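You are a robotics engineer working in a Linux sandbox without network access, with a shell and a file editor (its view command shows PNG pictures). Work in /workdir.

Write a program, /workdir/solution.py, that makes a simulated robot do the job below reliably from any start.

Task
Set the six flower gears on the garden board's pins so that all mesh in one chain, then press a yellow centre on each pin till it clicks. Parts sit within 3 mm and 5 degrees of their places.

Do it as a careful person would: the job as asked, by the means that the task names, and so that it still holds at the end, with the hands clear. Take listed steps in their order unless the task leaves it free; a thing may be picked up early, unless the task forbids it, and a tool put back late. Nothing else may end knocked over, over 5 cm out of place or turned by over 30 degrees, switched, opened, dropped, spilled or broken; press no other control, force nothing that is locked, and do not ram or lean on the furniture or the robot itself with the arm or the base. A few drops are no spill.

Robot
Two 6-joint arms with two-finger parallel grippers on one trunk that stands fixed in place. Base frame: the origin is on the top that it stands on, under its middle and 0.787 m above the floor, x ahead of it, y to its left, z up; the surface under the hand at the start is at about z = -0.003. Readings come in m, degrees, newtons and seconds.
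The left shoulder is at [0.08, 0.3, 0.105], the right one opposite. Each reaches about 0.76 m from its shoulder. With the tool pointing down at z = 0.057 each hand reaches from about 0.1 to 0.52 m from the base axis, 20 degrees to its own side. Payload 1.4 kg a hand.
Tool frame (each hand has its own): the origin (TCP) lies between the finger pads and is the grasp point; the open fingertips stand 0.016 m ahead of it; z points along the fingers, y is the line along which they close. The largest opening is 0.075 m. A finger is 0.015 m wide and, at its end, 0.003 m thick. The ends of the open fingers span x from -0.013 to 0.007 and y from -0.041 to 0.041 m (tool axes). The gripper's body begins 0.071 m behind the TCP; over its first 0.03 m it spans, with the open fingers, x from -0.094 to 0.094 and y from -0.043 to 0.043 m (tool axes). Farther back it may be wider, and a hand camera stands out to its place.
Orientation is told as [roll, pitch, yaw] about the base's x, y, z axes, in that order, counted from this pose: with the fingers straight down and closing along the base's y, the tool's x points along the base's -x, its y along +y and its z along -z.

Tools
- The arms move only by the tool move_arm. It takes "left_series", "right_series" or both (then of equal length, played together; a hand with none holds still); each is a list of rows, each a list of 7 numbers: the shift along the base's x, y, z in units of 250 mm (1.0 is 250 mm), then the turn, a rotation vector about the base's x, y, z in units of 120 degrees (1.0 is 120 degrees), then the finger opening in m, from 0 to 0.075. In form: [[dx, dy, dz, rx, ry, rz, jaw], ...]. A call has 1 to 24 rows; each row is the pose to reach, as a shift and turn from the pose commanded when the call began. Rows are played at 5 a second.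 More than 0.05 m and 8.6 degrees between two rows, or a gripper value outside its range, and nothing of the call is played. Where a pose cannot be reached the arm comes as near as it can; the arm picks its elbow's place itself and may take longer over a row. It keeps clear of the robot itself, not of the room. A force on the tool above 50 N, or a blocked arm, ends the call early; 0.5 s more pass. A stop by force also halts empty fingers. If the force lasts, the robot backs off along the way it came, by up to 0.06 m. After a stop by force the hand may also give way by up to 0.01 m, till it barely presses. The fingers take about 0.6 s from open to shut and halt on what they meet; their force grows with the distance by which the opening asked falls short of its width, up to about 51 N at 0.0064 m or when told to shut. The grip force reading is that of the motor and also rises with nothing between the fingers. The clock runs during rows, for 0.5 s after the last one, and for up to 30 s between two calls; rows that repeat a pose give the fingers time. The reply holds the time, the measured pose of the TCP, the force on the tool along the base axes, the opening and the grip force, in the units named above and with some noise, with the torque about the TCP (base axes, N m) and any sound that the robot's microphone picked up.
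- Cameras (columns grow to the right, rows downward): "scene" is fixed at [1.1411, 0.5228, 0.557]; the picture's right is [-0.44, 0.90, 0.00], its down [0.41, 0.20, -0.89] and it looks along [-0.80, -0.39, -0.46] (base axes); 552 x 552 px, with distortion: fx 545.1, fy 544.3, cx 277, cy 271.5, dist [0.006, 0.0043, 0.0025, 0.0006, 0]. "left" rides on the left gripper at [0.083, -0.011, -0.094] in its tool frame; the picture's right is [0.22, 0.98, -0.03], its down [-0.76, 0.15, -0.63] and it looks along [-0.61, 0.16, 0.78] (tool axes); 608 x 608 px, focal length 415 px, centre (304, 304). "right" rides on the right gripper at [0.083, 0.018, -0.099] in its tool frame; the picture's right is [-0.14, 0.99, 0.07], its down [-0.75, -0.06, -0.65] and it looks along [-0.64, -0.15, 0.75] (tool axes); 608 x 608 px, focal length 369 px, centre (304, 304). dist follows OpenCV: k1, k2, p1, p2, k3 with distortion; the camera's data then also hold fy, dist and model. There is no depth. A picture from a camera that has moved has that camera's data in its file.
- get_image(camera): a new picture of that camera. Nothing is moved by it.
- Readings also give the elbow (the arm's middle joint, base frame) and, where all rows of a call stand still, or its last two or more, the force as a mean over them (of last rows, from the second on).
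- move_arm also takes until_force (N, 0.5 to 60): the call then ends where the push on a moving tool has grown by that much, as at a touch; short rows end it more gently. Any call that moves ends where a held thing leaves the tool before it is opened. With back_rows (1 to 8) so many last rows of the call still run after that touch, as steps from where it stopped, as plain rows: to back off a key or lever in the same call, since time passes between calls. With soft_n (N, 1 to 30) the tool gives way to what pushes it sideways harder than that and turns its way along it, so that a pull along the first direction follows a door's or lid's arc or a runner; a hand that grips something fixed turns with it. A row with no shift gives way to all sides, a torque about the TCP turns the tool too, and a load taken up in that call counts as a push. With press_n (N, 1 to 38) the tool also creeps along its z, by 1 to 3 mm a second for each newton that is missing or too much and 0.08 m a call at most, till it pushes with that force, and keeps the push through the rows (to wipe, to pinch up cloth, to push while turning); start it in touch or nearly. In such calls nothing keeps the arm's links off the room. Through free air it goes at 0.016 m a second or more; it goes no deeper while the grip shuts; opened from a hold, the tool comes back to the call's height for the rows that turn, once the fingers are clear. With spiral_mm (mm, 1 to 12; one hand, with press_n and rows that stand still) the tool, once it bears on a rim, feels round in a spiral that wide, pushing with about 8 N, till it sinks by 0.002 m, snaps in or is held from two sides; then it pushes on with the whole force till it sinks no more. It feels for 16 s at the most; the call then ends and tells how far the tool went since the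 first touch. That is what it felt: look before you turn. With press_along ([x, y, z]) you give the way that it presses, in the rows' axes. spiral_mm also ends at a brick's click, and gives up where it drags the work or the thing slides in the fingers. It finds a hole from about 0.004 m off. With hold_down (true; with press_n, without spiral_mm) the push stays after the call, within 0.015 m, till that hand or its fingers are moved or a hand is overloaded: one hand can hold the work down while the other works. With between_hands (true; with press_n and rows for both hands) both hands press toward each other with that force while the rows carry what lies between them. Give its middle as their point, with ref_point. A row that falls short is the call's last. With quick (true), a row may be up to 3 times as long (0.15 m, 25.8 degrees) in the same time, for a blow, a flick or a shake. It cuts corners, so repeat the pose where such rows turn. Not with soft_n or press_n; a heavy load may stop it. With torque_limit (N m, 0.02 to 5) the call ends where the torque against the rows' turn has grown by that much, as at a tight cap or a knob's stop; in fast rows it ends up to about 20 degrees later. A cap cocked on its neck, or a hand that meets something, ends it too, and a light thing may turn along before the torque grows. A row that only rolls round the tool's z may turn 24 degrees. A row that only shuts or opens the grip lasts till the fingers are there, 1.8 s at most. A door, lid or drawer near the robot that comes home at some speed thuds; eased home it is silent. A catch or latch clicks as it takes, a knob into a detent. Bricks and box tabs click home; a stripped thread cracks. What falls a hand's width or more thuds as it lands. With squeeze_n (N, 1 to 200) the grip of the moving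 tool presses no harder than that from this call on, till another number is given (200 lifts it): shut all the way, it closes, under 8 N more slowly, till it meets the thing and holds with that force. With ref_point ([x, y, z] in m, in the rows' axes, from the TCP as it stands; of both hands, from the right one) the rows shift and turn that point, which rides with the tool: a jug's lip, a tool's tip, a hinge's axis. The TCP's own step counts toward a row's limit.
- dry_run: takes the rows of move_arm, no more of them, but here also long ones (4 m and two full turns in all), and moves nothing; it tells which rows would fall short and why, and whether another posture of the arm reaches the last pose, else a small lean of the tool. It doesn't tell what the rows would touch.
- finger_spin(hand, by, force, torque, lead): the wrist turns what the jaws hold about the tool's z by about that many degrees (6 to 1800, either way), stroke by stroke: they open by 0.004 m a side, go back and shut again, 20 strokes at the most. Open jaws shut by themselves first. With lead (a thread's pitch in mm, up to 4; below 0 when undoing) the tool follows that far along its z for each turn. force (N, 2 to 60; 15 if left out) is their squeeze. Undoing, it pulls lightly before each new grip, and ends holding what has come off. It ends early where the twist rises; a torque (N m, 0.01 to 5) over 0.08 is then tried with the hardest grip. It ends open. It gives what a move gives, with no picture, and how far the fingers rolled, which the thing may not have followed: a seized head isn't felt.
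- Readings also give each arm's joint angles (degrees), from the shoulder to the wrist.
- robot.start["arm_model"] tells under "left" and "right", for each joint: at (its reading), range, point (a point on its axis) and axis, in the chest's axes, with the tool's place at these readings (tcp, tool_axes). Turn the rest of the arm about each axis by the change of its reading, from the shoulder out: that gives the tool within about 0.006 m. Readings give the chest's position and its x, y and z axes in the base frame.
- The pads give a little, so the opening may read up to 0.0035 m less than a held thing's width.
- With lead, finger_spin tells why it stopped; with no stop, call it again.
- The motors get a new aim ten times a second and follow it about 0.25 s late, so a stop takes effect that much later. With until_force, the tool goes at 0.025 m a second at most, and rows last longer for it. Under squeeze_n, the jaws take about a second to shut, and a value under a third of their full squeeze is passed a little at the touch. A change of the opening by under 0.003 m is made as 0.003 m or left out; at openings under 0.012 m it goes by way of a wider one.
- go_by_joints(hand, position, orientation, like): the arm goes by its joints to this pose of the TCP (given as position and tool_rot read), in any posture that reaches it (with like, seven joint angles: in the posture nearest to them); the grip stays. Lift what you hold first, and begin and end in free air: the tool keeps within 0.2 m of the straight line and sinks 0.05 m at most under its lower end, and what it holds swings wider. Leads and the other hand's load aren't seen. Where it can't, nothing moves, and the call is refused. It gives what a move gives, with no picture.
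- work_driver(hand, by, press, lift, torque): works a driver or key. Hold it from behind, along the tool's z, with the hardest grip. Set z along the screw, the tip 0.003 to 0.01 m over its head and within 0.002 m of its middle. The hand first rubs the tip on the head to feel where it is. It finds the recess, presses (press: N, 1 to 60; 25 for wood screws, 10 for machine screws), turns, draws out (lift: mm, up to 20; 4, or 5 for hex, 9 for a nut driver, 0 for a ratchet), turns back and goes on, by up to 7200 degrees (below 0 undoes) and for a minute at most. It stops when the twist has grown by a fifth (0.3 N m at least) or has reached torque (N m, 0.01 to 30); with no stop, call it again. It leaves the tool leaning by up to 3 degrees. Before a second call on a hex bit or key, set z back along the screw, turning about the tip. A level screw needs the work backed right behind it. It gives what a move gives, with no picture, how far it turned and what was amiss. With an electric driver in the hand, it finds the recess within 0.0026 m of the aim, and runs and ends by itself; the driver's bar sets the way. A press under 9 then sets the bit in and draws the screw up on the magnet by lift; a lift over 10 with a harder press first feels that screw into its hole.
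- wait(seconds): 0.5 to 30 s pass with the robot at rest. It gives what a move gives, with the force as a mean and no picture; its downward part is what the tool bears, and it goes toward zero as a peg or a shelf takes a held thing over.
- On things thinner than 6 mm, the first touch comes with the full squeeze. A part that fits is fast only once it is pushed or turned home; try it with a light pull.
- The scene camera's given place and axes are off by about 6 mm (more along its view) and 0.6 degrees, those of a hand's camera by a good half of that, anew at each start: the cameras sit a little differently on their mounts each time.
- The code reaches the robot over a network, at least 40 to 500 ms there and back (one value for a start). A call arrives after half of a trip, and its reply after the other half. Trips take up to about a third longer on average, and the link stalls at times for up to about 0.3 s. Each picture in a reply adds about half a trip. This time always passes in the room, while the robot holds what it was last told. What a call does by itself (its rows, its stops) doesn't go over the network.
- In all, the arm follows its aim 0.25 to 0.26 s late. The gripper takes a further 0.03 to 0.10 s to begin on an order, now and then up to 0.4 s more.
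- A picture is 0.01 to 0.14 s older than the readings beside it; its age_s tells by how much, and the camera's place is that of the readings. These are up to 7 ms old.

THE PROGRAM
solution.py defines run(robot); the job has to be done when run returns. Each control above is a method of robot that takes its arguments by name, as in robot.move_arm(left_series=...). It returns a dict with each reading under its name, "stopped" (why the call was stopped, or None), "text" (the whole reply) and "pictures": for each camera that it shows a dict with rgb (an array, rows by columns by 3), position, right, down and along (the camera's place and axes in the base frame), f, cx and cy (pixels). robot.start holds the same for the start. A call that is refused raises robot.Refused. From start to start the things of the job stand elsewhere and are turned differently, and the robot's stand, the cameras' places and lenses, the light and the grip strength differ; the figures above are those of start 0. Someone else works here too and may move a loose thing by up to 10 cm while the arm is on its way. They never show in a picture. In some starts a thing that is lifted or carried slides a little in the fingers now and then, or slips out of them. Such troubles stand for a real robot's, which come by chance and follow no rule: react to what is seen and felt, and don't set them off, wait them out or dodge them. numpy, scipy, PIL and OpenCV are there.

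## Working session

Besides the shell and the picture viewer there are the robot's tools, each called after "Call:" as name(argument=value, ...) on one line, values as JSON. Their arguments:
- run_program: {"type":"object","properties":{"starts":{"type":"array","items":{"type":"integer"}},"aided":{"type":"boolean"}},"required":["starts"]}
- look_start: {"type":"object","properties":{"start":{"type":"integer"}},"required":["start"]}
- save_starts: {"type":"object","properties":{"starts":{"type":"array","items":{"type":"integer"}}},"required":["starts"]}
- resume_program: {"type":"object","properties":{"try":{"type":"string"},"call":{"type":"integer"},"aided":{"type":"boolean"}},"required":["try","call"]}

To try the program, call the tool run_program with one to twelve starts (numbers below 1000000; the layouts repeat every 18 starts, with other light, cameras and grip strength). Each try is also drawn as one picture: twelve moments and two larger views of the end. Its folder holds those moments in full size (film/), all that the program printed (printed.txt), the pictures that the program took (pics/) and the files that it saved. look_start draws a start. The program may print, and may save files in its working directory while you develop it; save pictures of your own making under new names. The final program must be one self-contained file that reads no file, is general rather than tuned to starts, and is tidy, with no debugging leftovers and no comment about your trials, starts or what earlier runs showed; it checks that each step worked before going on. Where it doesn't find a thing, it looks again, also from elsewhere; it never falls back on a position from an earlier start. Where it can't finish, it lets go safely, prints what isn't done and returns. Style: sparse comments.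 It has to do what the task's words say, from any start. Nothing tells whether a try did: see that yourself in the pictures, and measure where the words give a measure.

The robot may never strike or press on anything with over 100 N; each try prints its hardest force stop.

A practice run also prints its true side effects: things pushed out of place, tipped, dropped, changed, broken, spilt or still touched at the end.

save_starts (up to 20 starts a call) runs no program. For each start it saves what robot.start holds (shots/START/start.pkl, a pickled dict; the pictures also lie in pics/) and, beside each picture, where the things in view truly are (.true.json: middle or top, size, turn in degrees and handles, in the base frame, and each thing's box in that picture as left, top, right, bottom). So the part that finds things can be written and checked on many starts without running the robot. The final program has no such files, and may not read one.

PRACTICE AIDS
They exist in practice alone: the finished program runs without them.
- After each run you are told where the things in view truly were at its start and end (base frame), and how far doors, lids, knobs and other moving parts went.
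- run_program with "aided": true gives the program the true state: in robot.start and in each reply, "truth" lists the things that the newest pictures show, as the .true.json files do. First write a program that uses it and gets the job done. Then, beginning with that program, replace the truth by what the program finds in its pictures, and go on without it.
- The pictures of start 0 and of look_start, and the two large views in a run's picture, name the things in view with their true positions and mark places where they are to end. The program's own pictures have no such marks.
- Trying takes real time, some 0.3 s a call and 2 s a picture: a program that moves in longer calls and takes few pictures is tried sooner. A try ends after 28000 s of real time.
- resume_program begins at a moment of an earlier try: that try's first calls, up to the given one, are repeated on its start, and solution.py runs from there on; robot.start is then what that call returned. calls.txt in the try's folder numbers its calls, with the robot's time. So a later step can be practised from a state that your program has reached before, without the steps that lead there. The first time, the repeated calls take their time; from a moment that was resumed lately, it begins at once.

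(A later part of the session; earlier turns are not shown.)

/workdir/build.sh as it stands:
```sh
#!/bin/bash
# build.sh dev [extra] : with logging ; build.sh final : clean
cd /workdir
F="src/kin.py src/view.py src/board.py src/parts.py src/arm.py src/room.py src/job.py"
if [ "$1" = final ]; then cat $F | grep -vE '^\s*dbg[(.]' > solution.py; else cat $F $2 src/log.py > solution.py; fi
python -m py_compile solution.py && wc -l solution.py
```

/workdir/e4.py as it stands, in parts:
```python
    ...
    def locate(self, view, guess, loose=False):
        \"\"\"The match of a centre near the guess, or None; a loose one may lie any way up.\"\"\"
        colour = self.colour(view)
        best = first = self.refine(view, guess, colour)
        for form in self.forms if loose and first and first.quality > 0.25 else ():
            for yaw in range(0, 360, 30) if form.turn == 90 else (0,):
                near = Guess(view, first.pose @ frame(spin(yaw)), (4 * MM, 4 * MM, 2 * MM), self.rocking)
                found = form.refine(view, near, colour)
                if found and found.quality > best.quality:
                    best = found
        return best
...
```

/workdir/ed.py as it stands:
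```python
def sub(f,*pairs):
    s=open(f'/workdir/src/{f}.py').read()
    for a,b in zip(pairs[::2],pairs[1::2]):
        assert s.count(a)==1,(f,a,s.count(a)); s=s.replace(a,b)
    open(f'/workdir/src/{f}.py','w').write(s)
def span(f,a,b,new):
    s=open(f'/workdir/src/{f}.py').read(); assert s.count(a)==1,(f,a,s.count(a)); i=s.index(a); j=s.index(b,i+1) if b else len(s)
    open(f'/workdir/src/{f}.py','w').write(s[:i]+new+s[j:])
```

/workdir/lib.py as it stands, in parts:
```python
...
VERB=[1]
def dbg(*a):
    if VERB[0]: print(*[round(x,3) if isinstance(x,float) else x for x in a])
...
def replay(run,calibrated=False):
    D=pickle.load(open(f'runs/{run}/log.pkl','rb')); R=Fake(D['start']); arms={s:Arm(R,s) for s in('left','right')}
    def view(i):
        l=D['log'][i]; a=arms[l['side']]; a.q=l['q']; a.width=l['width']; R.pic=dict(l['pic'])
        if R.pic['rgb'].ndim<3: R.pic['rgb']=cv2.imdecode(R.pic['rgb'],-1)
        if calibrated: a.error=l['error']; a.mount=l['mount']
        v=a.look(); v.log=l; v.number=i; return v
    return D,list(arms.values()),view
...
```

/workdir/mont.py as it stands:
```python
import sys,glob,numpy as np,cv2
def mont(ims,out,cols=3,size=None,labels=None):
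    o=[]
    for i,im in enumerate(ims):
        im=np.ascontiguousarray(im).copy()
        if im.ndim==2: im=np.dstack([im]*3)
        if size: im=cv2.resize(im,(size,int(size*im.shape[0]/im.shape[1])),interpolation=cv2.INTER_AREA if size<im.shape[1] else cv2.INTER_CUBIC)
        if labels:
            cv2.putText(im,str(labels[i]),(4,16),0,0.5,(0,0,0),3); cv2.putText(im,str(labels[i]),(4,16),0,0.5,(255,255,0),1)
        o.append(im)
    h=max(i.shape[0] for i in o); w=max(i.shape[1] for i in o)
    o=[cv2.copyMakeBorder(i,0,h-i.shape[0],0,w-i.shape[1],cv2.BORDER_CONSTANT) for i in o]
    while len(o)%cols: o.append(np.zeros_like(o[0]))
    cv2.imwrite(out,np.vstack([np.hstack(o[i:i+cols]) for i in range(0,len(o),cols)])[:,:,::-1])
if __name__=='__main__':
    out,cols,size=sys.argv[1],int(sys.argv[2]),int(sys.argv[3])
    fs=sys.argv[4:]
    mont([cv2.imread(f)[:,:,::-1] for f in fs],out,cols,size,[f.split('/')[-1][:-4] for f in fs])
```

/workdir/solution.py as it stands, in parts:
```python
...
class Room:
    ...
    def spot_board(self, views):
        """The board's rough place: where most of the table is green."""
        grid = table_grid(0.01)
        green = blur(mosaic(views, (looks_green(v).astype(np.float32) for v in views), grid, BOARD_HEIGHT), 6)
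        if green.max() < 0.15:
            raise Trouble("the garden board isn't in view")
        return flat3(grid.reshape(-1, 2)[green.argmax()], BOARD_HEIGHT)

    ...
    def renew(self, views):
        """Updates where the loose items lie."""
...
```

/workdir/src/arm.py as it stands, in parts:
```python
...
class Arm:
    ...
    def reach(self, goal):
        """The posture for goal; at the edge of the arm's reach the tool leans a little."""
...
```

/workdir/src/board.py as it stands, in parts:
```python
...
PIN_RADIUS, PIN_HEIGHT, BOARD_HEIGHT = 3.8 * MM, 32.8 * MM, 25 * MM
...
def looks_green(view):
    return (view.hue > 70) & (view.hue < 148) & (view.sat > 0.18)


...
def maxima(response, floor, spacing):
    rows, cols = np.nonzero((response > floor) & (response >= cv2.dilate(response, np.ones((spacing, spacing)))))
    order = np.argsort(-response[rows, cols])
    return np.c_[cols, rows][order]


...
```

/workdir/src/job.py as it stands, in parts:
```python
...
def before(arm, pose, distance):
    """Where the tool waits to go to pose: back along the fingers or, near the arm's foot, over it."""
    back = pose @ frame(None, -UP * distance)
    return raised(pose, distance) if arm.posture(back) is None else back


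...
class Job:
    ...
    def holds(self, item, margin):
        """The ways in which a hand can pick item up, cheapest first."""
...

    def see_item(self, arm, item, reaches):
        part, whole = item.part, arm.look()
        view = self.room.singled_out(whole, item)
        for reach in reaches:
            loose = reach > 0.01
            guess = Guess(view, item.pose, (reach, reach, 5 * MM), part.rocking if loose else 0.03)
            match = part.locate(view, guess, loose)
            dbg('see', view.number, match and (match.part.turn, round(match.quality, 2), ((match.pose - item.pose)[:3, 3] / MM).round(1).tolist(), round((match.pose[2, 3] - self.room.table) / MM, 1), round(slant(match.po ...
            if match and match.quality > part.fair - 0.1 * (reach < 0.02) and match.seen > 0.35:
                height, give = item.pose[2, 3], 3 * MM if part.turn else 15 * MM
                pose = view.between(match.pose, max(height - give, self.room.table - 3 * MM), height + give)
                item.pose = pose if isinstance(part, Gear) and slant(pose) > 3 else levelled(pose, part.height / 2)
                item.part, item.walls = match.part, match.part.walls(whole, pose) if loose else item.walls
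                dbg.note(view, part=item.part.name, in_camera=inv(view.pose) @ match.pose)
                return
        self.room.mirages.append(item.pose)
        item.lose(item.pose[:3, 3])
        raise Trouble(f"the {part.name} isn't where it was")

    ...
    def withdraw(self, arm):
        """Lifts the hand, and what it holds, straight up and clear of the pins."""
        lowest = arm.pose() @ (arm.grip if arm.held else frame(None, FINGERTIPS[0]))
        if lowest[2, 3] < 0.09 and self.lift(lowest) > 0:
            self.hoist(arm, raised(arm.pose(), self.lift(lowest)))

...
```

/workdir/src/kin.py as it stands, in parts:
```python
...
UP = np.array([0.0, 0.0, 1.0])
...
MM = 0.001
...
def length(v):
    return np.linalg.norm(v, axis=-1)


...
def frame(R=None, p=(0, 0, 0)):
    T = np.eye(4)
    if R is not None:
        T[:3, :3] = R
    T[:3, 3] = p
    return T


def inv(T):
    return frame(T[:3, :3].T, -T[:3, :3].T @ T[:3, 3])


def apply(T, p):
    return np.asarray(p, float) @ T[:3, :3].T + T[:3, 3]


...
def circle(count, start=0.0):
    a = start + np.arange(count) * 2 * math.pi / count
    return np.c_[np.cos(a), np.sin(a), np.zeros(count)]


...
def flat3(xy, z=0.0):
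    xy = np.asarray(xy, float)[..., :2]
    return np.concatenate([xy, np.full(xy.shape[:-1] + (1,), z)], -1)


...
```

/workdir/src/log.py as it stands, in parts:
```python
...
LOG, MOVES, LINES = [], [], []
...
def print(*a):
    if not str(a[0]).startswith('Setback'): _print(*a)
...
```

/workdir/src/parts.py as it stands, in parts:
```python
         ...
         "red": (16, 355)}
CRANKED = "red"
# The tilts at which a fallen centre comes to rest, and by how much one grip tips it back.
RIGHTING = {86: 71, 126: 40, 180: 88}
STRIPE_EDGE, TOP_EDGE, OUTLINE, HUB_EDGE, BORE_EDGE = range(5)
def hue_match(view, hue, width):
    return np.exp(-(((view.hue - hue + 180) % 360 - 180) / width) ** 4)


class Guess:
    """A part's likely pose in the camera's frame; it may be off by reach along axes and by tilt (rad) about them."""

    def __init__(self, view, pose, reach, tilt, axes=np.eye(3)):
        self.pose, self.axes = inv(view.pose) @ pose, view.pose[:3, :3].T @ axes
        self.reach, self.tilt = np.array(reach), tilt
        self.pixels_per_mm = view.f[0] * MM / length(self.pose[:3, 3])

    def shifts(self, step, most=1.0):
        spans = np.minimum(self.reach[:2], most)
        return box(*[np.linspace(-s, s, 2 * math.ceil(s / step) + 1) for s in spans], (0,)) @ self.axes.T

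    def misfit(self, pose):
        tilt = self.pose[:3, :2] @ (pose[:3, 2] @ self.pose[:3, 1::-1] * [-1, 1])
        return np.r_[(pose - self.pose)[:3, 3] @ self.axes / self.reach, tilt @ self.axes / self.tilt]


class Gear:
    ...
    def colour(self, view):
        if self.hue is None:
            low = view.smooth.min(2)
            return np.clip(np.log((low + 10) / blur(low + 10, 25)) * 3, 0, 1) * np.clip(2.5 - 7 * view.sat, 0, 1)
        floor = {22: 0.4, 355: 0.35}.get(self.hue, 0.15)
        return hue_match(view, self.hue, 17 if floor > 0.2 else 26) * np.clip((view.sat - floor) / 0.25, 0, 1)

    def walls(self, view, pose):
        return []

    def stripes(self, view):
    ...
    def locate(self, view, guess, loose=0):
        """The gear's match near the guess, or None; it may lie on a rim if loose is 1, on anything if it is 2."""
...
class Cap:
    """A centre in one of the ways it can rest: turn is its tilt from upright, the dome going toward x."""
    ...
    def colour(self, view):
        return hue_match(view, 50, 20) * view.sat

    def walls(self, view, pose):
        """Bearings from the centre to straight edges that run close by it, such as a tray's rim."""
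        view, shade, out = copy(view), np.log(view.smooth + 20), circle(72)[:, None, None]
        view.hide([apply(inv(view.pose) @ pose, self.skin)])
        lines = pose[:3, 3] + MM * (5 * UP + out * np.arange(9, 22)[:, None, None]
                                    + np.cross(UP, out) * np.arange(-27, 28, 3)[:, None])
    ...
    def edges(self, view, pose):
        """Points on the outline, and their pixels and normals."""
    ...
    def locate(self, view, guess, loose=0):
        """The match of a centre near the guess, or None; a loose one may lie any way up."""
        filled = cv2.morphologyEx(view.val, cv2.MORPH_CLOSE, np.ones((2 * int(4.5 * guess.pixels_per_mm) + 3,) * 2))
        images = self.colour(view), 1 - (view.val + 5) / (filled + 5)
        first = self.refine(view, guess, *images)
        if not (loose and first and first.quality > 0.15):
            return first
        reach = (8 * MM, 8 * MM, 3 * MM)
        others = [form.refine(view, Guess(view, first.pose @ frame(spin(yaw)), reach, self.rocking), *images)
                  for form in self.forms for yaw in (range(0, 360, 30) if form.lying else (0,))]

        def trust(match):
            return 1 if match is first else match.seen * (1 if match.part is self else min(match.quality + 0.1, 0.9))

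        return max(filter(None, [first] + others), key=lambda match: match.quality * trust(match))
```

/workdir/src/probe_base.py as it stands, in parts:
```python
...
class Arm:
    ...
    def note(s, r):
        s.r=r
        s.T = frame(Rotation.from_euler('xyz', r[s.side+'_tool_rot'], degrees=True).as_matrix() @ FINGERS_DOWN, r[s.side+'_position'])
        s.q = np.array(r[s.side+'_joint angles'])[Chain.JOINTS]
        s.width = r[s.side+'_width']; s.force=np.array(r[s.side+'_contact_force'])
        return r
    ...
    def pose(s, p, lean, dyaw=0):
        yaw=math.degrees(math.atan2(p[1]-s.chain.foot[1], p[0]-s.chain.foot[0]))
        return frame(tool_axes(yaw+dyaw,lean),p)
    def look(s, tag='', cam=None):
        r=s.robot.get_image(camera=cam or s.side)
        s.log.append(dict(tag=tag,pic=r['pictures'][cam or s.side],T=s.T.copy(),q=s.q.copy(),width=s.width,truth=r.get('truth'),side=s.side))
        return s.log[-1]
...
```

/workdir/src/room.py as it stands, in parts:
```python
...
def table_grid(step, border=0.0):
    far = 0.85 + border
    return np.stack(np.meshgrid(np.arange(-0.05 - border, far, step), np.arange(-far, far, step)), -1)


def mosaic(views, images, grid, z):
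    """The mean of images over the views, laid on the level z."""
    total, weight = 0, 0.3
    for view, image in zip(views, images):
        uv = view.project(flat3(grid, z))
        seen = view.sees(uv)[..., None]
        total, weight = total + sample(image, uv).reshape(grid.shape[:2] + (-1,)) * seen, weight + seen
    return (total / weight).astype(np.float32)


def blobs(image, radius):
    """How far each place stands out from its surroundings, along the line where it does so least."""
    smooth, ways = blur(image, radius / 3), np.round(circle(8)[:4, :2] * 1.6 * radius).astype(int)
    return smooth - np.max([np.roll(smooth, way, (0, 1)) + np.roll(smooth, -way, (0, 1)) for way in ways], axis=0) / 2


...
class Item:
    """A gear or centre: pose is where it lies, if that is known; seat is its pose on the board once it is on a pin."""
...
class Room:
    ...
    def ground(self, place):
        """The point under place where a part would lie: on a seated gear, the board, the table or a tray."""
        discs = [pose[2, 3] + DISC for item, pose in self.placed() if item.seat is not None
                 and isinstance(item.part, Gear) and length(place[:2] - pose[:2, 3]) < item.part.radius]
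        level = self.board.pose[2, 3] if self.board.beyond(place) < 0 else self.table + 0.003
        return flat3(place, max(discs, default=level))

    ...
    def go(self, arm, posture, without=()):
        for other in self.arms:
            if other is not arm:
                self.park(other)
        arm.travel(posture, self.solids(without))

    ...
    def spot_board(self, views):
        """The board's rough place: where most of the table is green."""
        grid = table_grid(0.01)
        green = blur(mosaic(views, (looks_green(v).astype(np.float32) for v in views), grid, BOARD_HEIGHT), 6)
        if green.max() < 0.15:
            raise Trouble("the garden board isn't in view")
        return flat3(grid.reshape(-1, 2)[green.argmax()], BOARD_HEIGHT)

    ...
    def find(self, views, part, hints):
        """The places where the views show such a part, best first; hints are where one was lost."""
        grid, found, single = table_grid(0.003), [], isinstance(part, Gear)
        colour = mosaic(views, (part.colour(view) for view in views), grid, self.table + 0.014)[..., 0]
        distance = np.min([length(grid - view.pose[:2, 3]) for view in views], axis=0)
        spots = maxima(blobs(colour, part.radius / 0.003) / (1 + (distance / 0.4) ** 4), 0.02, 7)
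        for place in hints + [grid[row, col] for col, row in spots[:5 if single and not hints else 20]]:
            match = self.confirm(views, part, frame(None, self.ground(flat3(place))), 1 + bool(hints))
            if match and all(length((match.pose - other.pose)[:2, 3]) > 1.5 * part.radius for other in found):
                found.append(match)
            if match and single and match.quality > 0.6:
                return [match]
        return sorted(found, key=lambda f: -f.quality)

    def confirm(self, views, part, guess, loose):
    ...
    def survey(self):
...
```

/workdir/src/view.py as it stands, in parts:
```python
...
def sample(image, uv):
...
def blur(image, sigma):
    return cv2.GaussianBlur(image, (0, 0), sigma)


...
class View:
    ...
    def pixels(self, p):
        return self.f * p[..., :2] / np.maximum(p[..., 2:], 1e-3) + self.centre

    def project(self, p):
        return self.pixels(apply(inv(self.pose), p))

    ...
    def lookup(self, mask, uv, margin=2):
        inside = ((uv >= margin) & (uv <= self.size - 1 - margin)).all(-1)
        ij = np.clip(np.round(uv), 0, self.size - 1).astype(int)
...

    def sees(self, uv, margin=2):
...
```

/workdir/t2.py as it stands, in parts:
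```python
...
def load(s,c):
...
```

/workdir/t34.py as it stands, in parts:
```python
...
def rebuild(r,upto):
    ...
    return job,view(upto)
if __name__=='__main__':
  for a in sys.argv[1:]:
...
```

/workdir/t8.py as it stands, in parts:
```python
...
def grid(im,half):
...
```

```bash
cd /workdir
python t79.py 044_start257 0.248 0.185 0.04 $(( $(ls runs/044_start257/pics/*.json | wc -l) - 14 )) >/dev/null; cp v/a.png v/b.png; python t79.py 044_start254 0.429 0.108 0.004 3 >/dev/null; cp v/a.png v/c.png;  python t79.py 044_start254 0.222 0.661 0.004 3 >/dev/null; python -c "
import cv2,numpy as np
b,c,a=[cv2.imread(f'/workdir/v/{k}.png') for k in 'bca']; cv2.imwrite('/workdir/v/a.png',np.vstack([b[-480:],c[:240],a[:240]]))"
```

```text
(no output)
```

View /workdir/v/a.png

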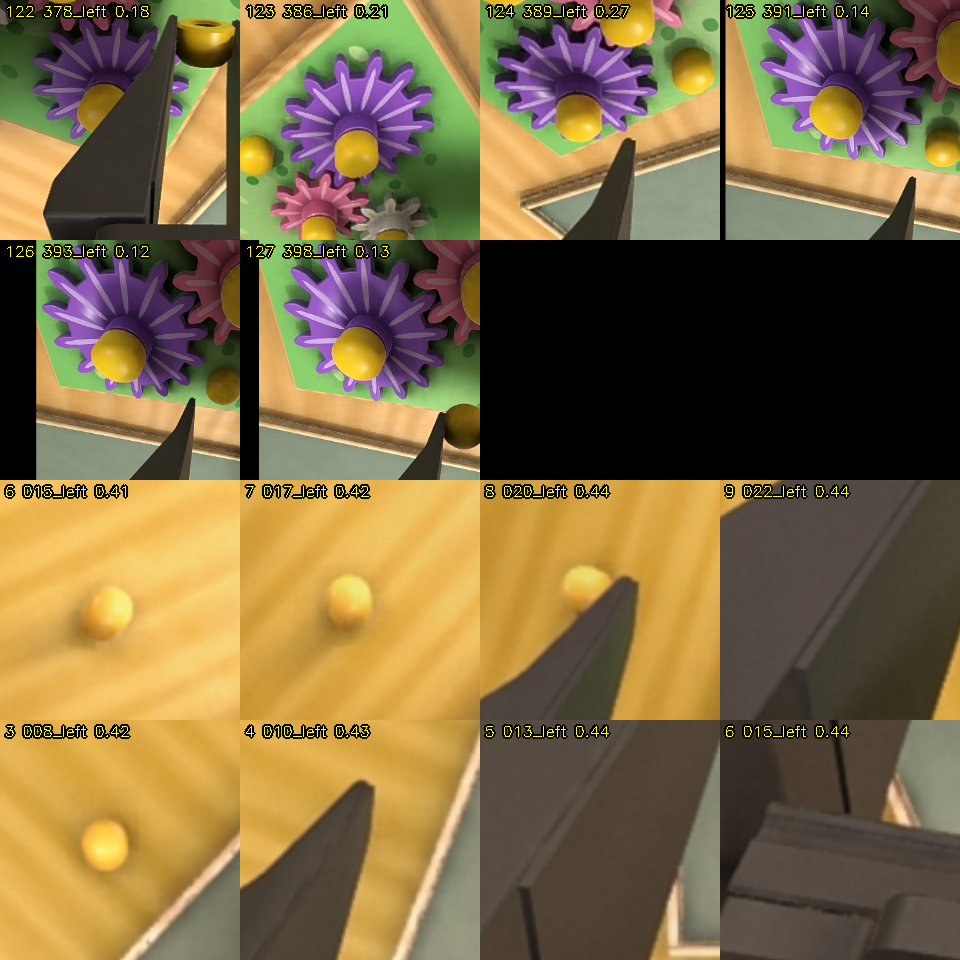

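```bash
cd /workdir; cat > t92.py <<'E'
from lib import *
c=Cap(np.ones(3)); R=[]
for f in sorted(glob.glob('shots/*/start.pkl')):
    st=pickle.load(open(f,'rb')); R.append((int(f[6:-10]),*[round(float(np.percentile(c.colour(View(st['pictures'][s])),88)),2) for s in('left','right')]))
print(sorted(R,key=lambda r:-r[1])[:9]); print(sorted(R,key=lambda r:-r[2])[:6])
import json
for s in('left','right'):
    p=json.load(open(f'runs/044_start254/pics/000_{s}.json')); p['rgb']=cv2.imread(f'runs/044_start254/pics/000_{s}.png')[...,::-1]; print(np.percentile(c.colour(View(p)),88))
E
python t92.py
cat > src/probe7.py <<'E'


def _work(self):
    room=self.room; room.survey(); T={}
    for l in LOG:
        for t in l['truth']:
            if t['name']=='flower centre' and 'centre' in t: T[tuple(np.round(t['centre'],2))]=np.array(t['centre'])
    low=min(p[2] for p in T.values())
    for p in [p for p in T.values() if p[2]<low+0.002][:3]:
        it=Item(room.cap); it.pose=frame(None,p-UP*0.0085); room.items=[i for i in room.items if i.pose is not None and length(i.pose[:2,3]-p[:2])>0.015]
        for side in ('left','right'):
            H=[h for h in self.holds(it,2) if h.arm.side==side]
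            if H:
                with suppress(Trouble):
                    arm=H[0].arm; arm.jaw=room.cap.opening
                    for d in (50,22):
                        room.go(arm,arm.reach(before(arm,it.pose@H[0].hold,d*MM))); dbg.note(arm.look(),probe=p,d=d)
                    self.withdraw(arm)
Job.work=_work
E
./build.sh dev src/probe7.py
```

```text
[(61, 0.56, 0.42), (21, 0.54, 0.42), (32, 0.53, 0.44), (84, 0.52, 0.39), (29, 0.51, 0.41), (48, 0.51, 0.47), (27, 0.49, 0.21), (42, 0.49, 0.49), (89, 0.49, 0.46)]
[(92, 0.3, 0.54), (42, 0.49, 0.49), (19, 0.41, 0.48), (48, 0.51, 0.47), (52, 0.35, 0.46), (89, 0.49, 0.46)]
0.6166852
0.5939426
2215 solution.py
```

```bash
cd /workdir && ./build.sh dev src/probe7.py
```

```text
2215 solution.py
```

Call:
run_program(starts=[254,32,84], aided=true)

```text
start 254: the program ran to its end; ended at 187 s after 81 calls; force stops 0; side effects: none; picture: runs/045_start254/film.png
truly, at the start (base frame, m): garden board middle [0.25, 0.193, 0.026], turned -92.0 degrees; red flower gear middle [0.342, 0.527, 0.018], turned 104.0 degrees; blue flower gear middle [0.323, -0.05, 0.014], turned 125.0 degrees; orange flower gear middle [0.333, -0.199, 0.011], turned -17.0 degrees; white flower gear middle [0.366, 0.439, 0.011], turned 72.0 degrees; pink flower gear middle [0.239, 0.52, 0.011], turned -91.0 degrees; purple flower gear middle [0.217, -0.192, 0.011], turned 94.0 degrees; flower centre middle [0.249, 0.443, 0.009], turned -177.0 degrees; flower centre middle [0.222, 0.661, 0.004], turned 164.0 degrees; flower centre middle [0.177, 0.429, 0.009], turned 136.0 degrees; flower centre middle [0.429, 0.108, 0.004], turned 111.0 degrees; flower centre middle [0.324, -0.122, 0.009], turned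 118.0 degrees; flower centre middle [0.182, -0.115, 0.009], turned 96.0 degrees; activity tray middle [0.284, 0.491, 0.001], turned -92.0 degrees; activity tray middle [0.27, -0.142, 0.001], turned -91.0 degrees; purple pyjama top middle [0.397, -0.513, -0.003], its own corners (two of the hem, then the upper outer ends) [[0.14, -0.328, -0.003], [0.136, -0.692, -0.002], [0.521, -0.789, -0.002], [0.527, -0.24, -0.002]], the middle of its top edge [0.621, -0.515, -0.003], 100% lying open
truly, at the end (base frame, m): garden board middle [0.25, 0.193, 0.026], turned -92.0 degrees; red flower gear middle [0.342, 0.527, 0.018], turned 104.0 degrees; blue flower gear middle [0.323, -0.05, 0.014], turned 125.0 degrees; orange flower gear middle [0.333, -0.199, 0.011], turned -17.0 degrees; white flower gear middle [0.366, 0.439, 0.011], turned 72.0 degrees; pink flower gear middle [0.239, 0.52, 0.011], turned -91.0 degrees; purple flower gear middle [0.217, -0.192, 0.011], turned 94.0 degrees; flower centre middle [0.249, 0.443, 0.009], turned -177.0 degrees; flower centre middle [0.222, 0.661, 0.004], turned 164.0 degrees; flower centre middle [0.177, 0.429, 0.009], turned 136.0 degrees; flower centre middle [0.429, 0.108, 0.004], turned 111.0 degrees; flower centre middle [0.324, -0.122, 0.009], turned 118.0 degrees; flower centre middle [0.182, -0.115, 0.009], turned 96.0 degrees; activity tray middle [0.284, 0.491, 0.001], turned -92.0 degrees; purple pyjama top middle [0.397, -0.513, -0.003], its own corners (two of the hem, then the upper outer ends) [[0.14, -0.328, -0.003], [0.136, -0.692, -0.002], [0.521, -0.789, -0.002], [0.527, -0.24, -0.002]], the middle of its top edge [0.621, -0.515, -0.003], 100% lying open; activity tray middle [0.27, -0.142, 0.001], turned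 -91.0 degrees
Not done: 6 of the gears are not on their pins.
Not done: 6 of the centres are not on their pins.

start 32: the program ran to its end; ended at 212 s after 104 calls; force stops 0; side effects: none; picture: runs/045_start32/film.png
truly, at the start (base frame, m): garden board middle [0.479, 0.185, 0.028], turned 161.0 degrees; red flower gear middle [0.557, 0.56, 0.021], turned 172.0 degrees; blue flower gear middle [0.427, 0.587, 0.014], turned -107.0 degrees; orange flower gear middle [0.356, -0.212, 0.014], turned -42.0 degrees; white flower gear middle [0.526, 0.442, 0.014], turned 8.0 degrees; pink flower gear middle [0.405, -0.107, 0.014], turned -38.0 degrees; purple flower gear middle [0.253, -0.156, 0.014], turned 69.0 degrees; flower centre middle [0.583, 0.647, 0.007], turned -117.0 degrees; flower centre middle [0.504, 0.601, 0.012], turned 39.0 degrees; flower centre middle [0.491, 0.475, 0.012], turned -38.0 degrees; flower centre middle [0.371, 0.031, 0.007], turned 114.0 degrees; flower centre middle [0.305, -0.047, 0.012], turned 67.0 degrees; flower centre middle [0.318, 0.044, 0.007], turned 94.0 degrees; activity tray middle [0.323, -0.133, 0.004], turned -116.0 degrees; purple pyjama top middle [0.369, -0.499, 0.001], its own corners (two of the hem, then the upper outer ends) [[0.164, -0.257, 0.0], [0.072, -0.61, 0.002], [0.422, -0.797, 0.001], [0.562, -0.266, 0.001]], the middle of its top edge [0.586, -0.556, 0.0], 100% lying open; activity tray middle [0.502, 0.513, 0.004], turned -109.0 degrees
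truly, at the end (base frame, m): garden board middle [0.479, 0.185, 0.028], turned 161.0 degrees; red flower gear middle [0.557, 0.56, 0.021], turned 172.0 degrees; blue flower gear middle [0.427, 0.587, 0.014], turned -107.0 degrees; orange flower gear middle [0.356, -0.212, 0.014], turned -42.0 degrees; white flower gear middle [0.526, 0.442, 0.014], turned 8.0 degrees; pink flower gear middle [0.405, -0.107, 0.014], turned -38.0 degrees; purple flower gear middle [0.253, -0.156, 0.014], turned 69.0 degrees; flower centre middle [0.583, 0.647, 0.007], turned -117.0 degrees; flower centre middle [0.504, 0.601, 0.012], turned 39.0 degrees; flower centre middle [0.491, 0.475, 0.012], turned -38.0 degrees; flower centre middle [0.371, 0.031, 0.007], turned 114.0 degrees; flower centre middle [0.305, -0.047, 0.012], turned 67.0 degrees; flower centre middle [0.318, 0.044, 0.007], turned 94.0 degrees; purple pyjama top middle [0.369, -0.499, 0.001], its own corners (two of the hem, then the upper outer ends) [[0.164, -0.257, 0.0], [0.072, -0.61, 0.002], [0.422, -0.797, 0.001], [0.562, -0.266, 0.001]], the middle of its top edge [0.586, -0.556, 0.0], 100% lying open; activity tray middle [0.502, 0.513, 0.004], turned -109.0 degrees; activity tray middle [0.323, -0.133, 0.004], turned -116.0 degrees
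Not done: 6 of the gears are not on their pins.
Not done: 6 of the centres are not on their pins.

start 84: the program ran to its end; ended at 200 s after 98 calls; force stops 0; side effects: none; picture: runs/045_start84/film.png
truly, at the start (base frame, m): garden board middle [0.265, 0.125, 0.02], turned -85.0 degrees; red flower gear middle [0.312, 0.499, 0.013], turned -100.0 degrees; blue flower gear middle [0.334, -0.15, 0.007], turned 165.0 degrees; orange flower gear middle [0.36, -0.26, 0.007], turned -8.0 degrees; white flower gear middle [0.337, 0.349, 0.011], turned 72.0 degrees; pink flower gear middle [0.182, 0.496, 0.007], turned 52.0 degrees; purple flower gear middle [0.247, -0.27, 0.007], turned 103.0 degrees; flower centre middle [0.381, 0.598, 0.0], turned -144.0 degrees; flower centre middle [0.225, 0.448, 0.005], turned -19.0 degrees; flower centre middle [0.252, 0.347, 0.005], turned -91.0 degrees; flower centre middle [0.263, -0.162, 0.005], turned -102.0 degrees; flower centre middle [0.387, -0.04, 0.0], turned 26.0 degrees; flower centre middle [0.242, -0.062, 0.0], turned 2.0 degrees; activity tray middle [0.292, -0.214, -0.002], turned -82.0 degrees; activity tray middle [0.255, 0.44, -0.002], turned -85.0 degrees; purple pyjama top middle [0.439, -0.56, -0.006], its own corners (two of the hem, then the upper outer ends) [[0.167, -0.396, -0.007], [0.192, -0.76, -0.005], [0.584, -0.825, -0.006], [0.547, -0.278, -0.006]], the middle of its top edge [0.662, -0.545, -0.007], 100% lying open
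truly, at the end (base frame, m): garden board middle [0.265, 0.125, 0.02], turned -85.0 degrees; red flower gear middle [0.312, 0.499, 0.013], turned -100.0 degrees; blue flower gear middle [0.334, -0.15, 0.007], turned 165.0 degrees; orange flower gear middle [0.36, -0.26, 0.007], turned -8.0 degrees; white flower gear middle [0.337, 0.349, 0.011], turned 72.0 degrees; pink flower gear middle [0.182, 0.496, 0.007], turned 52.0 degrees; purple flower gear middle [0.247, -0.27, 0.007], turned 103.0 degrees; flower centre middle [0.381, 0.598, 0.0], turned -144.0 degrees; flower centre middle [0.225, 0.448, 0.005], turned -19.0 degrees; flower centre middle [0.252, 0.347, 0.005], turned -91.0 degrees; flower centre middle [0.263, -0.162, 0.005], turned -102.0 degrees; flower centre middle [0.477, -0.075, 0.0], turned 26.0 degrees; flower centre middle [0.242, -0.062, 0.0], turned 2.0 degrees; activity tray middle [0.255, 0.44, -0.002], turned -85.0 degrees; purple pyjama top middle [0.439, -0.56, -0.006], its own corners (two of the hem, then the upper outer ends) [[0.167, -0.396, -0.007], [0.192, -0.76, -0.005], [0.584, -0.825, -0.006], [0.547, -0.278, -0.006]], the middle of its top edge [0.662, -0.545, -0.007], 100% lying open; activity tray middle [0.292, -0.214, -0.002], turned -82.0 degrees
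Not done: 6 of the gears are not on their pins.
Not done: 6 of the centres are not on their pins.
```

```bash
cd /workdir && cp final_v5.py solution.py; grep -H "found yellow" runs/045_*/dbg.txt; ls -la runs/045_*/log.pkl
```

```text
runs/045_start254/dbg.txt:63 110 found yellow centre [(0.98, 0), (0.98, 0), (0.97, 0), (0.96, 0), (0.47, 86), (0.38, 0), (0.37, 126), (0.35, 0)]
runs/045_start32/dbg.txt:73 112 found yellow centre [(0.94, 0), (0.93, 0), (0.91, 0), (0.82, 0), (0.82, 0), (0.57, 0), (0.45, 0), (0.42, 86)]
runs/045_start84/dbg.txt:67 102 found yellow centre [(0.98, 0), (0.97, 0), (0.97, 0), (0.93, 0), (0.88, 0), (0.86, 0), (0.33, 0)]
-rw-r--r-- 1 agent agent 19811216 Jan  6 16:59 runs/045_start254/log.pkl
-rw-r--r-- 1 agent agent 24480487 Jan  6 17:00 runs/045_start32/log.pkl
-rw-r--r-- 1 agent agent 24136154 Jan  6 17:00 runs/045_start84/log.pkl
```

```bash
cd /workdir && cat > t93.py <<'E'
from t34 import *
VERB[0]=0
def load(r):
    D,arms,view=replay(r,True); L=D['log']; job,_=rebuild(r,0); room=job.room
    first=[i for i,l in enumerate(L) if 'see_item' in l['tag'] or 'probe' in l][0]
    for l in L[:first]: l['error']=[m for m in L if m['side']==l['side']][-1]['error']
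    V=[view(i) for i in range(first) if np.any(L[i]['error'])]
    T={tuple(np.round(t['centre'],2)):np.array(t['centre']) for l in L[:first] for t in l['truth'] if t['name']=='flower centre' and 'centre' in t}
    return job,room,V,list(T.values()),[view(i) for i,l in enumerate(L) if 'probe' in l]
def roundness(view,grid,z,radius,cap=12.):
    top=sample(view.smooth,uv:=view.project(flat3(grid,z)))
    gx,gy=(cv2.Sobel(top,cv2.CV_32F,*d)/8 for d in((1,0),(0,1)))
    a,b=(gx*gx-gy*gy).sum(2),(2*gx*gy).sum(2); w=view.sees(uv)/(np.hypot(a,b)+cap**2)
    n=int(radius)+3; x,y=np.meshgrid(*[np.arange(-n,n+1.)]*2); ring=np.exp(-(np.hypot(x,y)-radius)**2/1.5)/(x*x+y*y+1e-9); k=2*math.pi*radius*2.17
    return (cv2.filter2D(a*w,-1,ring*(x*x-y*y)/k)+cv2.filter2D(b*w,-1,ring*2*x*y/k)),view.sees(uv),sample(room.cap.colour(view),uv)
def ranks(score,grid,T,V):
    distance=np.min([length(grid-v.pose[:2,3]) for v in V],axis=0)
    P=np.array([grid[r,c] for c,r in maxima(score/(1+(distance/0.4)**4),0.005,7)])
    return [int(np.argmax(length(P-t[:2])<0.016)) if length(P-t[:2]).min()<0.016 else None for t in T]
if __name__=='__main__':
  for r in sys.argv[1:]:
    job,room,V,T,C=load(r); c=room.cap; grid=table_grid(0.003); z=room.table+0.014
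    col=mosaic(V,(c.colour(v) for v in V),grid,z)[...,0]
    print(r,len(V),'colour',ranks(blobs(col,c.radius/0.003),grid,T,V),'confirm',[m and round(float(m.quality),2) for t in T for m in [room.confirm(V,c,frame(None,room.ground(flat3(t))),1)]])
    for cap in (4,8):
        t0=time.time(); R=[roundness(v,grid,room.table+0.01,c.radius/0.003,cap) for v in V]
        m=sum(a*s*np.clip(y/0.4,0,1) for a,s,y in R)/(0.3+sum(s for a,s,y in R))
        print('   round',cap,ranks(blobs(m.astype('f'),c.radius/0.003),grid,T,V),round(time.time()-t0,1))
    def sharp(v):
        return np.clip(length(v.smooth-blur(v.smooth,6))/25,0,1)*np.clip(c.colour(v)/0.4,0,1)
    print('   sharp',ranks(blobs(mosaic(V,map(sharp,V),grid,z)[...,0],c.radius/0.003),grid,T,V))
    print('   close',[m and (m.part.turn,round(float(m.quality),2)) for v in C for m in [c.locate(v,Guess(v,frame(None,v.log['probe']-UP*0.0085),(0.016,0.016,0.005),0.01),1)]])
E
python t93.py 045_start254 045_start32 045_start84 043_start242 043_start244 030_start1; grep -n -A8 "^def maxima" src/*.py
```

```text
045_start254 27 colour [2, 292, 3, None, 1, 0] confirm [0.98, 0.81, 0.97, 0.85, 0.96, 0.98]
   round 4 [2, 3, 4, 5, 0, 1] 2.7
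   round 8 [2, 4, 3, 5, 0, 1] 2.7
   sharp [3, 11, 6, 13, 0, 1]
   close [(0, 0.63), (0, 0.43), (0, 0.38), (0, 0.24), (0, 0.73), (0, 0.66)]
045_start32 32 colour [30, 2, 1, 4, 0, 7] confirm [0.8, 0.91, 0.94, 0.82, 0.93, 0.82]
   round 4 [24, 2, 3, 0, 4, 1] 3.1
   round 8 [17, 1, 3, 0, 4, 2] 3.2
   sharp [62, 4, 1, 24, 0, 12]
   close [(0, 0.79), (0, 0.57), (0, 0.89), (0, 0.84), (0, 0.88), (0, 0.9), (0, 0.85), (0, 0.78), (0, 0.9), (0, 0.82)]
045_start84 29 colour [6, 1, 2, 0, 4, 3] confirm [0.93, 0.98, 0.98, 0.97, 0.86, 0.88]
   round 4 [2, 3, 1, 0, 5, 4] 2.8
   round 8 [3, 2, 1, 0, 5, 4] 2.8
   sharp [16, 1, 2, 0, 14, 6]
   close [(0, 0.93), (0, 0.9), (0, 0.81), (0, 0.79), (0, 0.14), (0, 0.22), (0, 0.89), (0, 0.85), (0, 0.91), (0, 0.81)]
043_start242 32 colour [3, 2, 4, 1, 5, 0] confirm [0.95, 0.95, 0.92, 0.96, 0.94, 0.98]
   round 4 [2, 1, 5, 4, 0, 3] 2.8
   round 8 [2, 1, 4, 5, 0, 3] 2.8
   sharp [3, 2, 4, 0, 5, 1]
   close []
043_start244 16 colour [3, 1, 0, 4, 5, 2] confirm [0.97, 0.98, 0.98, 0.93, 0.97, 0.91]
   round 4 [3, 1, 0, 6, 4, 2] 1.6
   round 8 [3, 1, 0, 5, 4, 2] 1.5
   sharp [3, 1, 0, 4, 6, 2]
   close []
src/board.py:52:def maxima(response, floor, spacing):
src/board.py-53-    rows, cols = np.nonzero((response > floor) & (response >= cv2.dilate(response, np.ones((spacing, spacing)))))
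src/board.py-54-    order = np.argsort(-response[rows, cols])
src/board.py-55-    return np.c_[cols, rows][order]
src/board.py-56-
src/board.py-57-
src/board.py-58-def mesh_distances(colours):
src/board.py-59-    teeth = np.array([GEARS[colour][0] for colour in colours])
src/board.py-60-    return (teeth[1:] + teeth[:-1]) * MODULE / 2Traceback (most recent call last):
  File "/workdir/t93.py", line 22, in <module>
    job,room,V,T,C=load(r); c=room.cap; grid=table_grid(0.003); z=room.table+0.014
                   ~~~~^^^
  File "/workdir/t93.py", line 4, in load
    D,arms,view=replay(r,True); L=D['log']; job,_=rebuild(r,0); room=job.room
                                                  ~~~~~~~^^^^^
  File "/workdir/t34.py", line 5, in rebuild
    D,arms,view=replay(r,True); b=Board(frame(),1); vars(b).update(D['board'])
                                                    ~~~~~~~~~~~~~~^^^^^^^^^^^^
TypeError: 'NoneType' object is not iterable
```

```bash
cd /workdir; cat > t94.py <<'E'
from t93 import *
ims=[];labs=[]
for r,n in (('045_start254',6),('045_start32',2)):
    job,room,V,T,C=load(r); c=room.cap
    for v in C[:n]:
        m=c.locate(v,Guess(v,frame(None,v.log['probe']-UP*0.0085),(0.016,0.016,0.005),0.01),1); u=v.project(v.log['probe'])
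        M=np.float32([[2,0,130-2*u[0]],[0,2,130-2*u[1]]]); im=cv2.warpAffine(v.rgb,M,(260,260))
        for p in m.part.edges(v,inv(v.pose)@m.pose)[1][::2]: cv2.circle(im,tuple(np.round(M@np.r_[p,1]).astype(int)),1,(0,0,255),-1)
        ims.append(im); labs.append(f'{m.quality:.2f}')
mont(ims,'v/a.png',4,None,labs)
E
python t94.py
```

```text
(no output)
```

View /workdir/v/a.png

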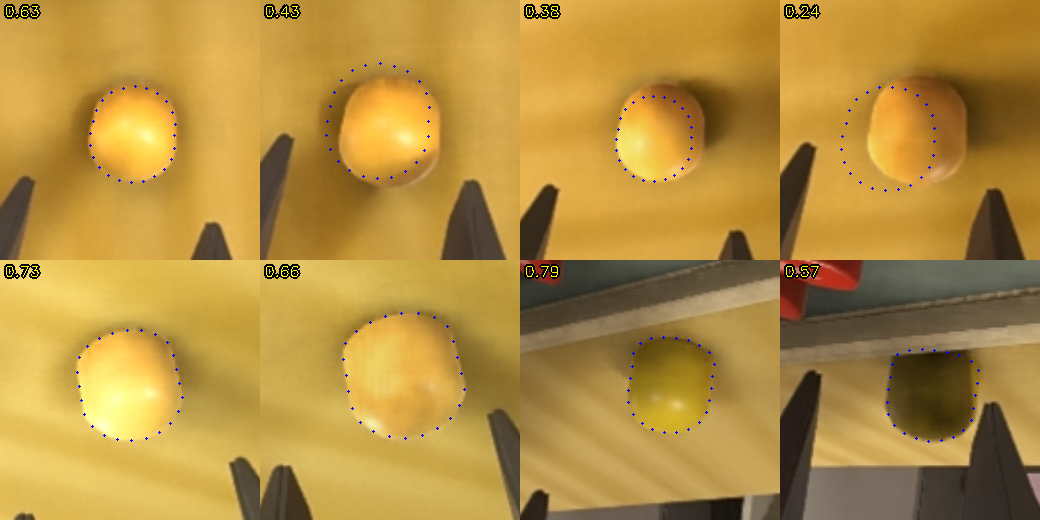

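```bash
cd /workdir && cat > t95.py <<'E'
from t93 import *
VAR={'now':lambda s,v:hue_match(v,50,20)*v.sat,'flat':lambda s,v:np.minimum(hue_match(v,46,26)*v.sat,0.4),'flat5':lambda s,v:np.minimum(hue_match(v,46,26)*v.sat,0.55)}
for r in sys.argv[1:]:
    job,room,V,T,C=load(r); c=room.cap; Cap.colour=VAR['now']
    print(r,'ground',[round(float(np.median(sample(c.colour(v),v.project(v.log['probe']+circle(24)*0.025)))),2) for v in C])
    for k,f in VAR.items():
        Cap.colour=f; q=lambda v,d:c.locate(v,Guess(v,frame(None,v.log['probe']-UP*0.0085+d),(0.016,0.016,0.005),0.01),1)
        false=[m.quality for v in C for d in circle(3)*0.05 for m in [q(v,d)] if m and m.seen>0.35]
        print('  ',k,[m and f'{m.quality:.2f}'+'/%d'%m.part.turn*bool(m.part.turn) for v in C for m in [q(v,0)]],'far',[m and round(float(m.quality),2) for t in T for m in [room.confirm(V,c,frame(None,room.ground(flat3(t))),1)]],'false',np.sort(false)[-4:])
E
python t95.py 045_start254 > v/1.txt & python t95.py 045_start32 045_start84 > v/2.txt; wait; cat v/1.txt v/2.txt | tr -d "'"
```

```text
045_start254 ground [0.63, 0.62, 0.66, 0.68, 0.62, 0.62]
   now [0.63, 0.43, 0.38, 0.24, 0.73, 0.66] far [0.98, 0.81, 0.97, 0.85, 0.96, 0.98] false [0.24 0.27 0.27 0.36]
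   flat [0.78, 0.74, 0.85, 0.78, 0.81, 0.67] far [0.98, 0.82, 0.97, 0.83, 0.88, 0.96] false [0.28 0.28 0.3  0.37]
   flat5 [0.78, 0.74, 0.85, 0.78, 0.75, 0.65] far [0.98, 0.82, 0.97, 0.86, 0.96, 0.98] false [0.26 0.28 0.3  0.38]
045_start32 ground [0.55, 0.5, 0.5, 0.5, 0.52, 0.51, 0.5, 0.52, 0.5, 0.51]
   now [0.79, 0.57, 0.89, 0.84, 0.88, 0.90, 0.85, 0.78, 0.90, 0.82] far [0.8, 0.91, 0.94, 0.82, 0.93, 0.82] false [0.82 0.87 0.9  0.97]
   flat [0.79, 0.57, 0.89, 0.83, 0.88, 0.90, 0.86, 0.79, 0.90, 0.82] far [0.77, 0.91, 0.94, 0.82, 0.93, 0.82] false [0.82 0.87 0.9  0.97]
   flat5 [0.79, 0.58, 0.89, 0.83, 0.89, 0.90, 0.85, 0.78, 0.91, 0.82] far [0.77, 0.91, 0.94, 0.84, 0.93, 0.83] false [0.82 0.88 0.9  0.97]
045_start84 ground [0.52, 0.52, 0.48, 0.49, 0.4, 0.4, 0.49, 0.54, 0.41, 0.4]
   now [0.93, 0.90, 0.81, 0.79, 0.14, 0.22, 0.89, 0.85, 0.91, 0.81] far [0.93, 0.98, 0.98, 0.97, 0.86, 0.88] false [0.37 0.44 0.44 0.81]
   flat [0.93, 0.90, 0.81, 0.78, 0.19, 0.23, 0.89, 0.85, 0.91, 0.81] far [0.92, 0.98, 0.98, 0.97, 0.85, 0.87] false [0.27 0.31 0.32 0.44]
   flat5 [0.93, 0.90, 0.81, 0.78, None, 0.22, 0.89, 0.85, 0.92, 0.82] far [0.93, 0.98, 0.98, 0.97, 0.84, 0.89] false [0.33 0.42 0.46 0.48]
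```

```bash
cd /workdir && cp -r src src_old13 && python - <<'E'
from ed import *
sub('parts','''        images = self.colour(view), 1 - (view.val + 5) / (filled + 5)
''','''        colour = self.colour(view)
        if np.median(sample(colour, view.pixels(apply(guess.pose, circle(24) * 2.5 * self.radius)))) > 0.45:
            # On a ground as yellow as the centre, only edges tell the two apart.
            colour = np.minimum(hue_match(view, 46, 26) * view.sat, 0.5)
        images = colour, 1 - (view.val + 5) / (filled + 5)
''',
'''        return hue_match(view, 50, 20) * view.sat
''','''        return hue_match(view, 50, 20) * view.sat

    def signs(self, view, uv):
        """How much each place of the search grid, seen at uv, looks like a centre."""
        colour = sample(self.colour(view), uv)
        return colour + 2 * np.minimum(colour / 0.4, 1) * roundness(sample(view.smooth, uv), self.radius / SEARCH_STEP)
''',
'''    def walls(self, view, pose):
        return []
''','''    def signs(self, view, uv):
        return sample(self.colour(view), uv)

    def walls(self, view, pose):
        return []
''',
'''class Guess:
''','''def roundness(image, radius):
    """How well the edges round each pixel run along a circle of that radius."""
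    gx, gy = (cv2.Sobel(image, cv2.CV_32F, *order, scale=1 / 8) for order in ((1, 0), (0, 1)))
    edges = ((gx + 1j * gy) ** 2).sum(2)
    edges /= np.abs(edges) + 64
    span = np.arange(-int(radius) - 3, int(radius) + 4)
    offsets = span + 1j * span[:, None]
    ring = np.exp(-(np.abs(offsets) - radius) ** 2 / 1.5)
    ring = ring / ring.sum() * np.exp(2j * np.angle(offsets))
    return cv2.filter2D(edges.real, -1, ring.real) + cv2.filter2D(edges.imag, -1, ring.imag)


class Guess:
''','CRANKED = "red"\n','CRANKED = "red"\nSEARCH_STEP = 3 * MM\n')
sub('room','''def mosaic(views, images, grid, z):
    """The mean of images over the views, laid on the level z."""
    total, weight = 0, 0.3
    for view, image in zip(views, images):
        uv = view.project(flat3(grid, z))
        seen = view.sees(uv)[..., None]
        total, weight = total + sample(image, uv).reshape(grid.shape[:2] + (-1,)) * seen, weight + seen
''','''def mosaic(views, measure, grid, z):
    """The mean over the views of measure(view, pixels), for a grid on the level z."""
    total, weight = 0, 0.3
    for view in views:
        uv = view.project(flat3(grid, z))
        seen = view.sees(uv)
        total, weight = total + measure(view, uv) * seen, weight + seen
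''',
'''        green = blur(mosaic(views, (looks_green(v).astype(np.float32) for v in views), grid, BOARD_HEIGHT), 6)
''','''        green = blur(mosaic(views, lambda view, uv: view.lookup(looks_green(view), uv), grid, BOARD_HEIGHT), 6)
''',
'table_grid(0.003), []','table_grid(SEARCH_STEP), []',
'''        colour = mosaic(views, (part.colour(view) for view in views), grid, self.table + 0.014)[..., 0]
''','''        signs = mosaic(views, part.signs, grid, self.table + 0.014)
''','blobs(colour, part.radius / 0.003)','blobs(signs, part.radius / SEARCH_STEP)')
E
cat > t96.py <<'E'
from t93 import *
import lib
for r in sys.argv[1:]:
    job,room,V,T,C=load(r); c=room.cap; grid=table_grid(0.003); print(r)
    for dz in (0.009,0.014):
        a=mosaic(V,lambda v,uv:sample(c.colour(v),uv),grid,room.table+dz); s=mosaic(V,c.signs,grid,room.table+dz)
        print('  ',dz,[ranks(blobs(a+k*(s-a)/2,c.radius/0.003),grid,T,V) for k in (1,2,4)])
    if '32' in r:
        t=T[0]; print([(round(float(length(v.pose[:2,3]-t[:2])),2),round(float(v.pose[2,3]),2)) for v in V if v.sees(v.project(t))])
E
python t96.py 045_start254 045_start84 043_start244 > v/1.txt & python t96.py 045_start32 043_start242 > v/2.txt; wait; cat v/1.txt v/2.txt
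```

```text
045_start254
   0.009 [[2, 6, 3, 11, 1, 0], [2, 4, 3, 5, 1, 0], [2, 4, 3, 5, 1, 0]]
   0.014 [[2, 4, 3, 11, 1, 0], [1, 4, 3, 6, 2, 0], [0, 4, 3, 5, 2, 1]]
045_start84
   0.009 [[4, 1, 2, 0, 5, 3], [3, 1, 2, 0, 5, 4], [3, 2, 1, 0, 5, 4]]
   0.014 [[3, 2, 1, 0, 5, 4], [3, 2, 1, 0, 5, 4], [3, 2, 1, 0, 5, 4]]
043_start244
   0.009 [[2, 1, 0, 5, 4, 3], [2, 1, 0, 5, 4, 3], [2, 1, 0, 5, 4, 3]]
   0.014 [[2, 1, 0, 5, 4, 3], [2, 1, 0, 5, 4, 3], [2, 1, 0, 5, 4, 3]]
045_start32
   0.009 [[8, 2, 0, 3, 1, 4], [9, 2, 0, 3, 1, 4], [14, 1, 0, 3, 2, 4]]
   0.014 [[5, 2, 1, 4, 0, 3], [5, 2, 1, 4, 0, 3], [5, 2, 1, 4, 0, 3]]
[(0.36, 0.42), (0.25, 0.45), (0.26, 0.44), (0.78, 0.44), (0.71, 0.33), (0.81, 0.29), (0.62, 0.38)]
043_start242
   0.009 [[0, 1, 3, 5, 4, 2], [0, 1, 4, 5, 2, 3], [0, 2, 4, 5, 1, 3]]
   0.014 [[0, 1, 5, 4, 2, 3], [2, 1, 5, 4, 0, 3], [2, 1, 5, 4, 0, 3]]
```

```bash
cd /workdir && python - <<'E'
from t93 import *
import warnings; warnings.simplefilter('error')
job,room,V,T,C=load('045_start254'); VERB[0]=1
print(room.spot_board(V)); room.items=[Item(p) for p in room.gears+[room.cap]*6]; room.renew(V)
E
./build.sh final && cp solution.py final_v6.py && awk 'length>120' solution.py | wc -l; grep -nE 'dbg|traceback|pickle|truth|open\(' solution.py
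```

```text
[0.25 0.19 0.03]
found purple gear [(0.71, 0)]
found pink gear [(0.68, 0)]
found white gear [(0.9, 0)]
found orange gear [(0.7, 0)]
found blue gear [(0.67, 0)]
found red gear [(0.71, 0)]
found yellow centre [(0.98, 0), (0.98, 0), (0.97, 0), (0.96, 0), (0.84, 0), (0.82, 0), (0.43, 86), (0.39, 0)]
2144 solution.py
0Exception ignored in: <_io.FileIO name='runs/045_start254/log.pkl' mode='rb' closefd=True>
Traceback (most recent call last):
  File "/workdir/lib.py", line 31, in replay
    D=pickle.load(open(f'runs/{run}/log.pkl','rb')); R=Fake(D['start']); arms={s:Arm(R,s) for s in('left','right')}
ResourceWarning: unclosed file <_io.BufferedReader name='runs/045_start254/log.pkl'>
Exception ignored in: <_io.FileIO name='runs/045_start254/log.pkl' mode='rb' closefd=True>
Traceback (most recent call last):
  File "/workdir/lib.py", line 31, in replay
    D=pickle.load(open(f'runs/{run}/log.pkl','rb')); R=Fake(D['start']); arms={s:Arm(R,s) for s in('left','right')}
ResourceWarning: unclosed file <_io.BufferedReader name='runs/045_start254/log.pkl'>
```

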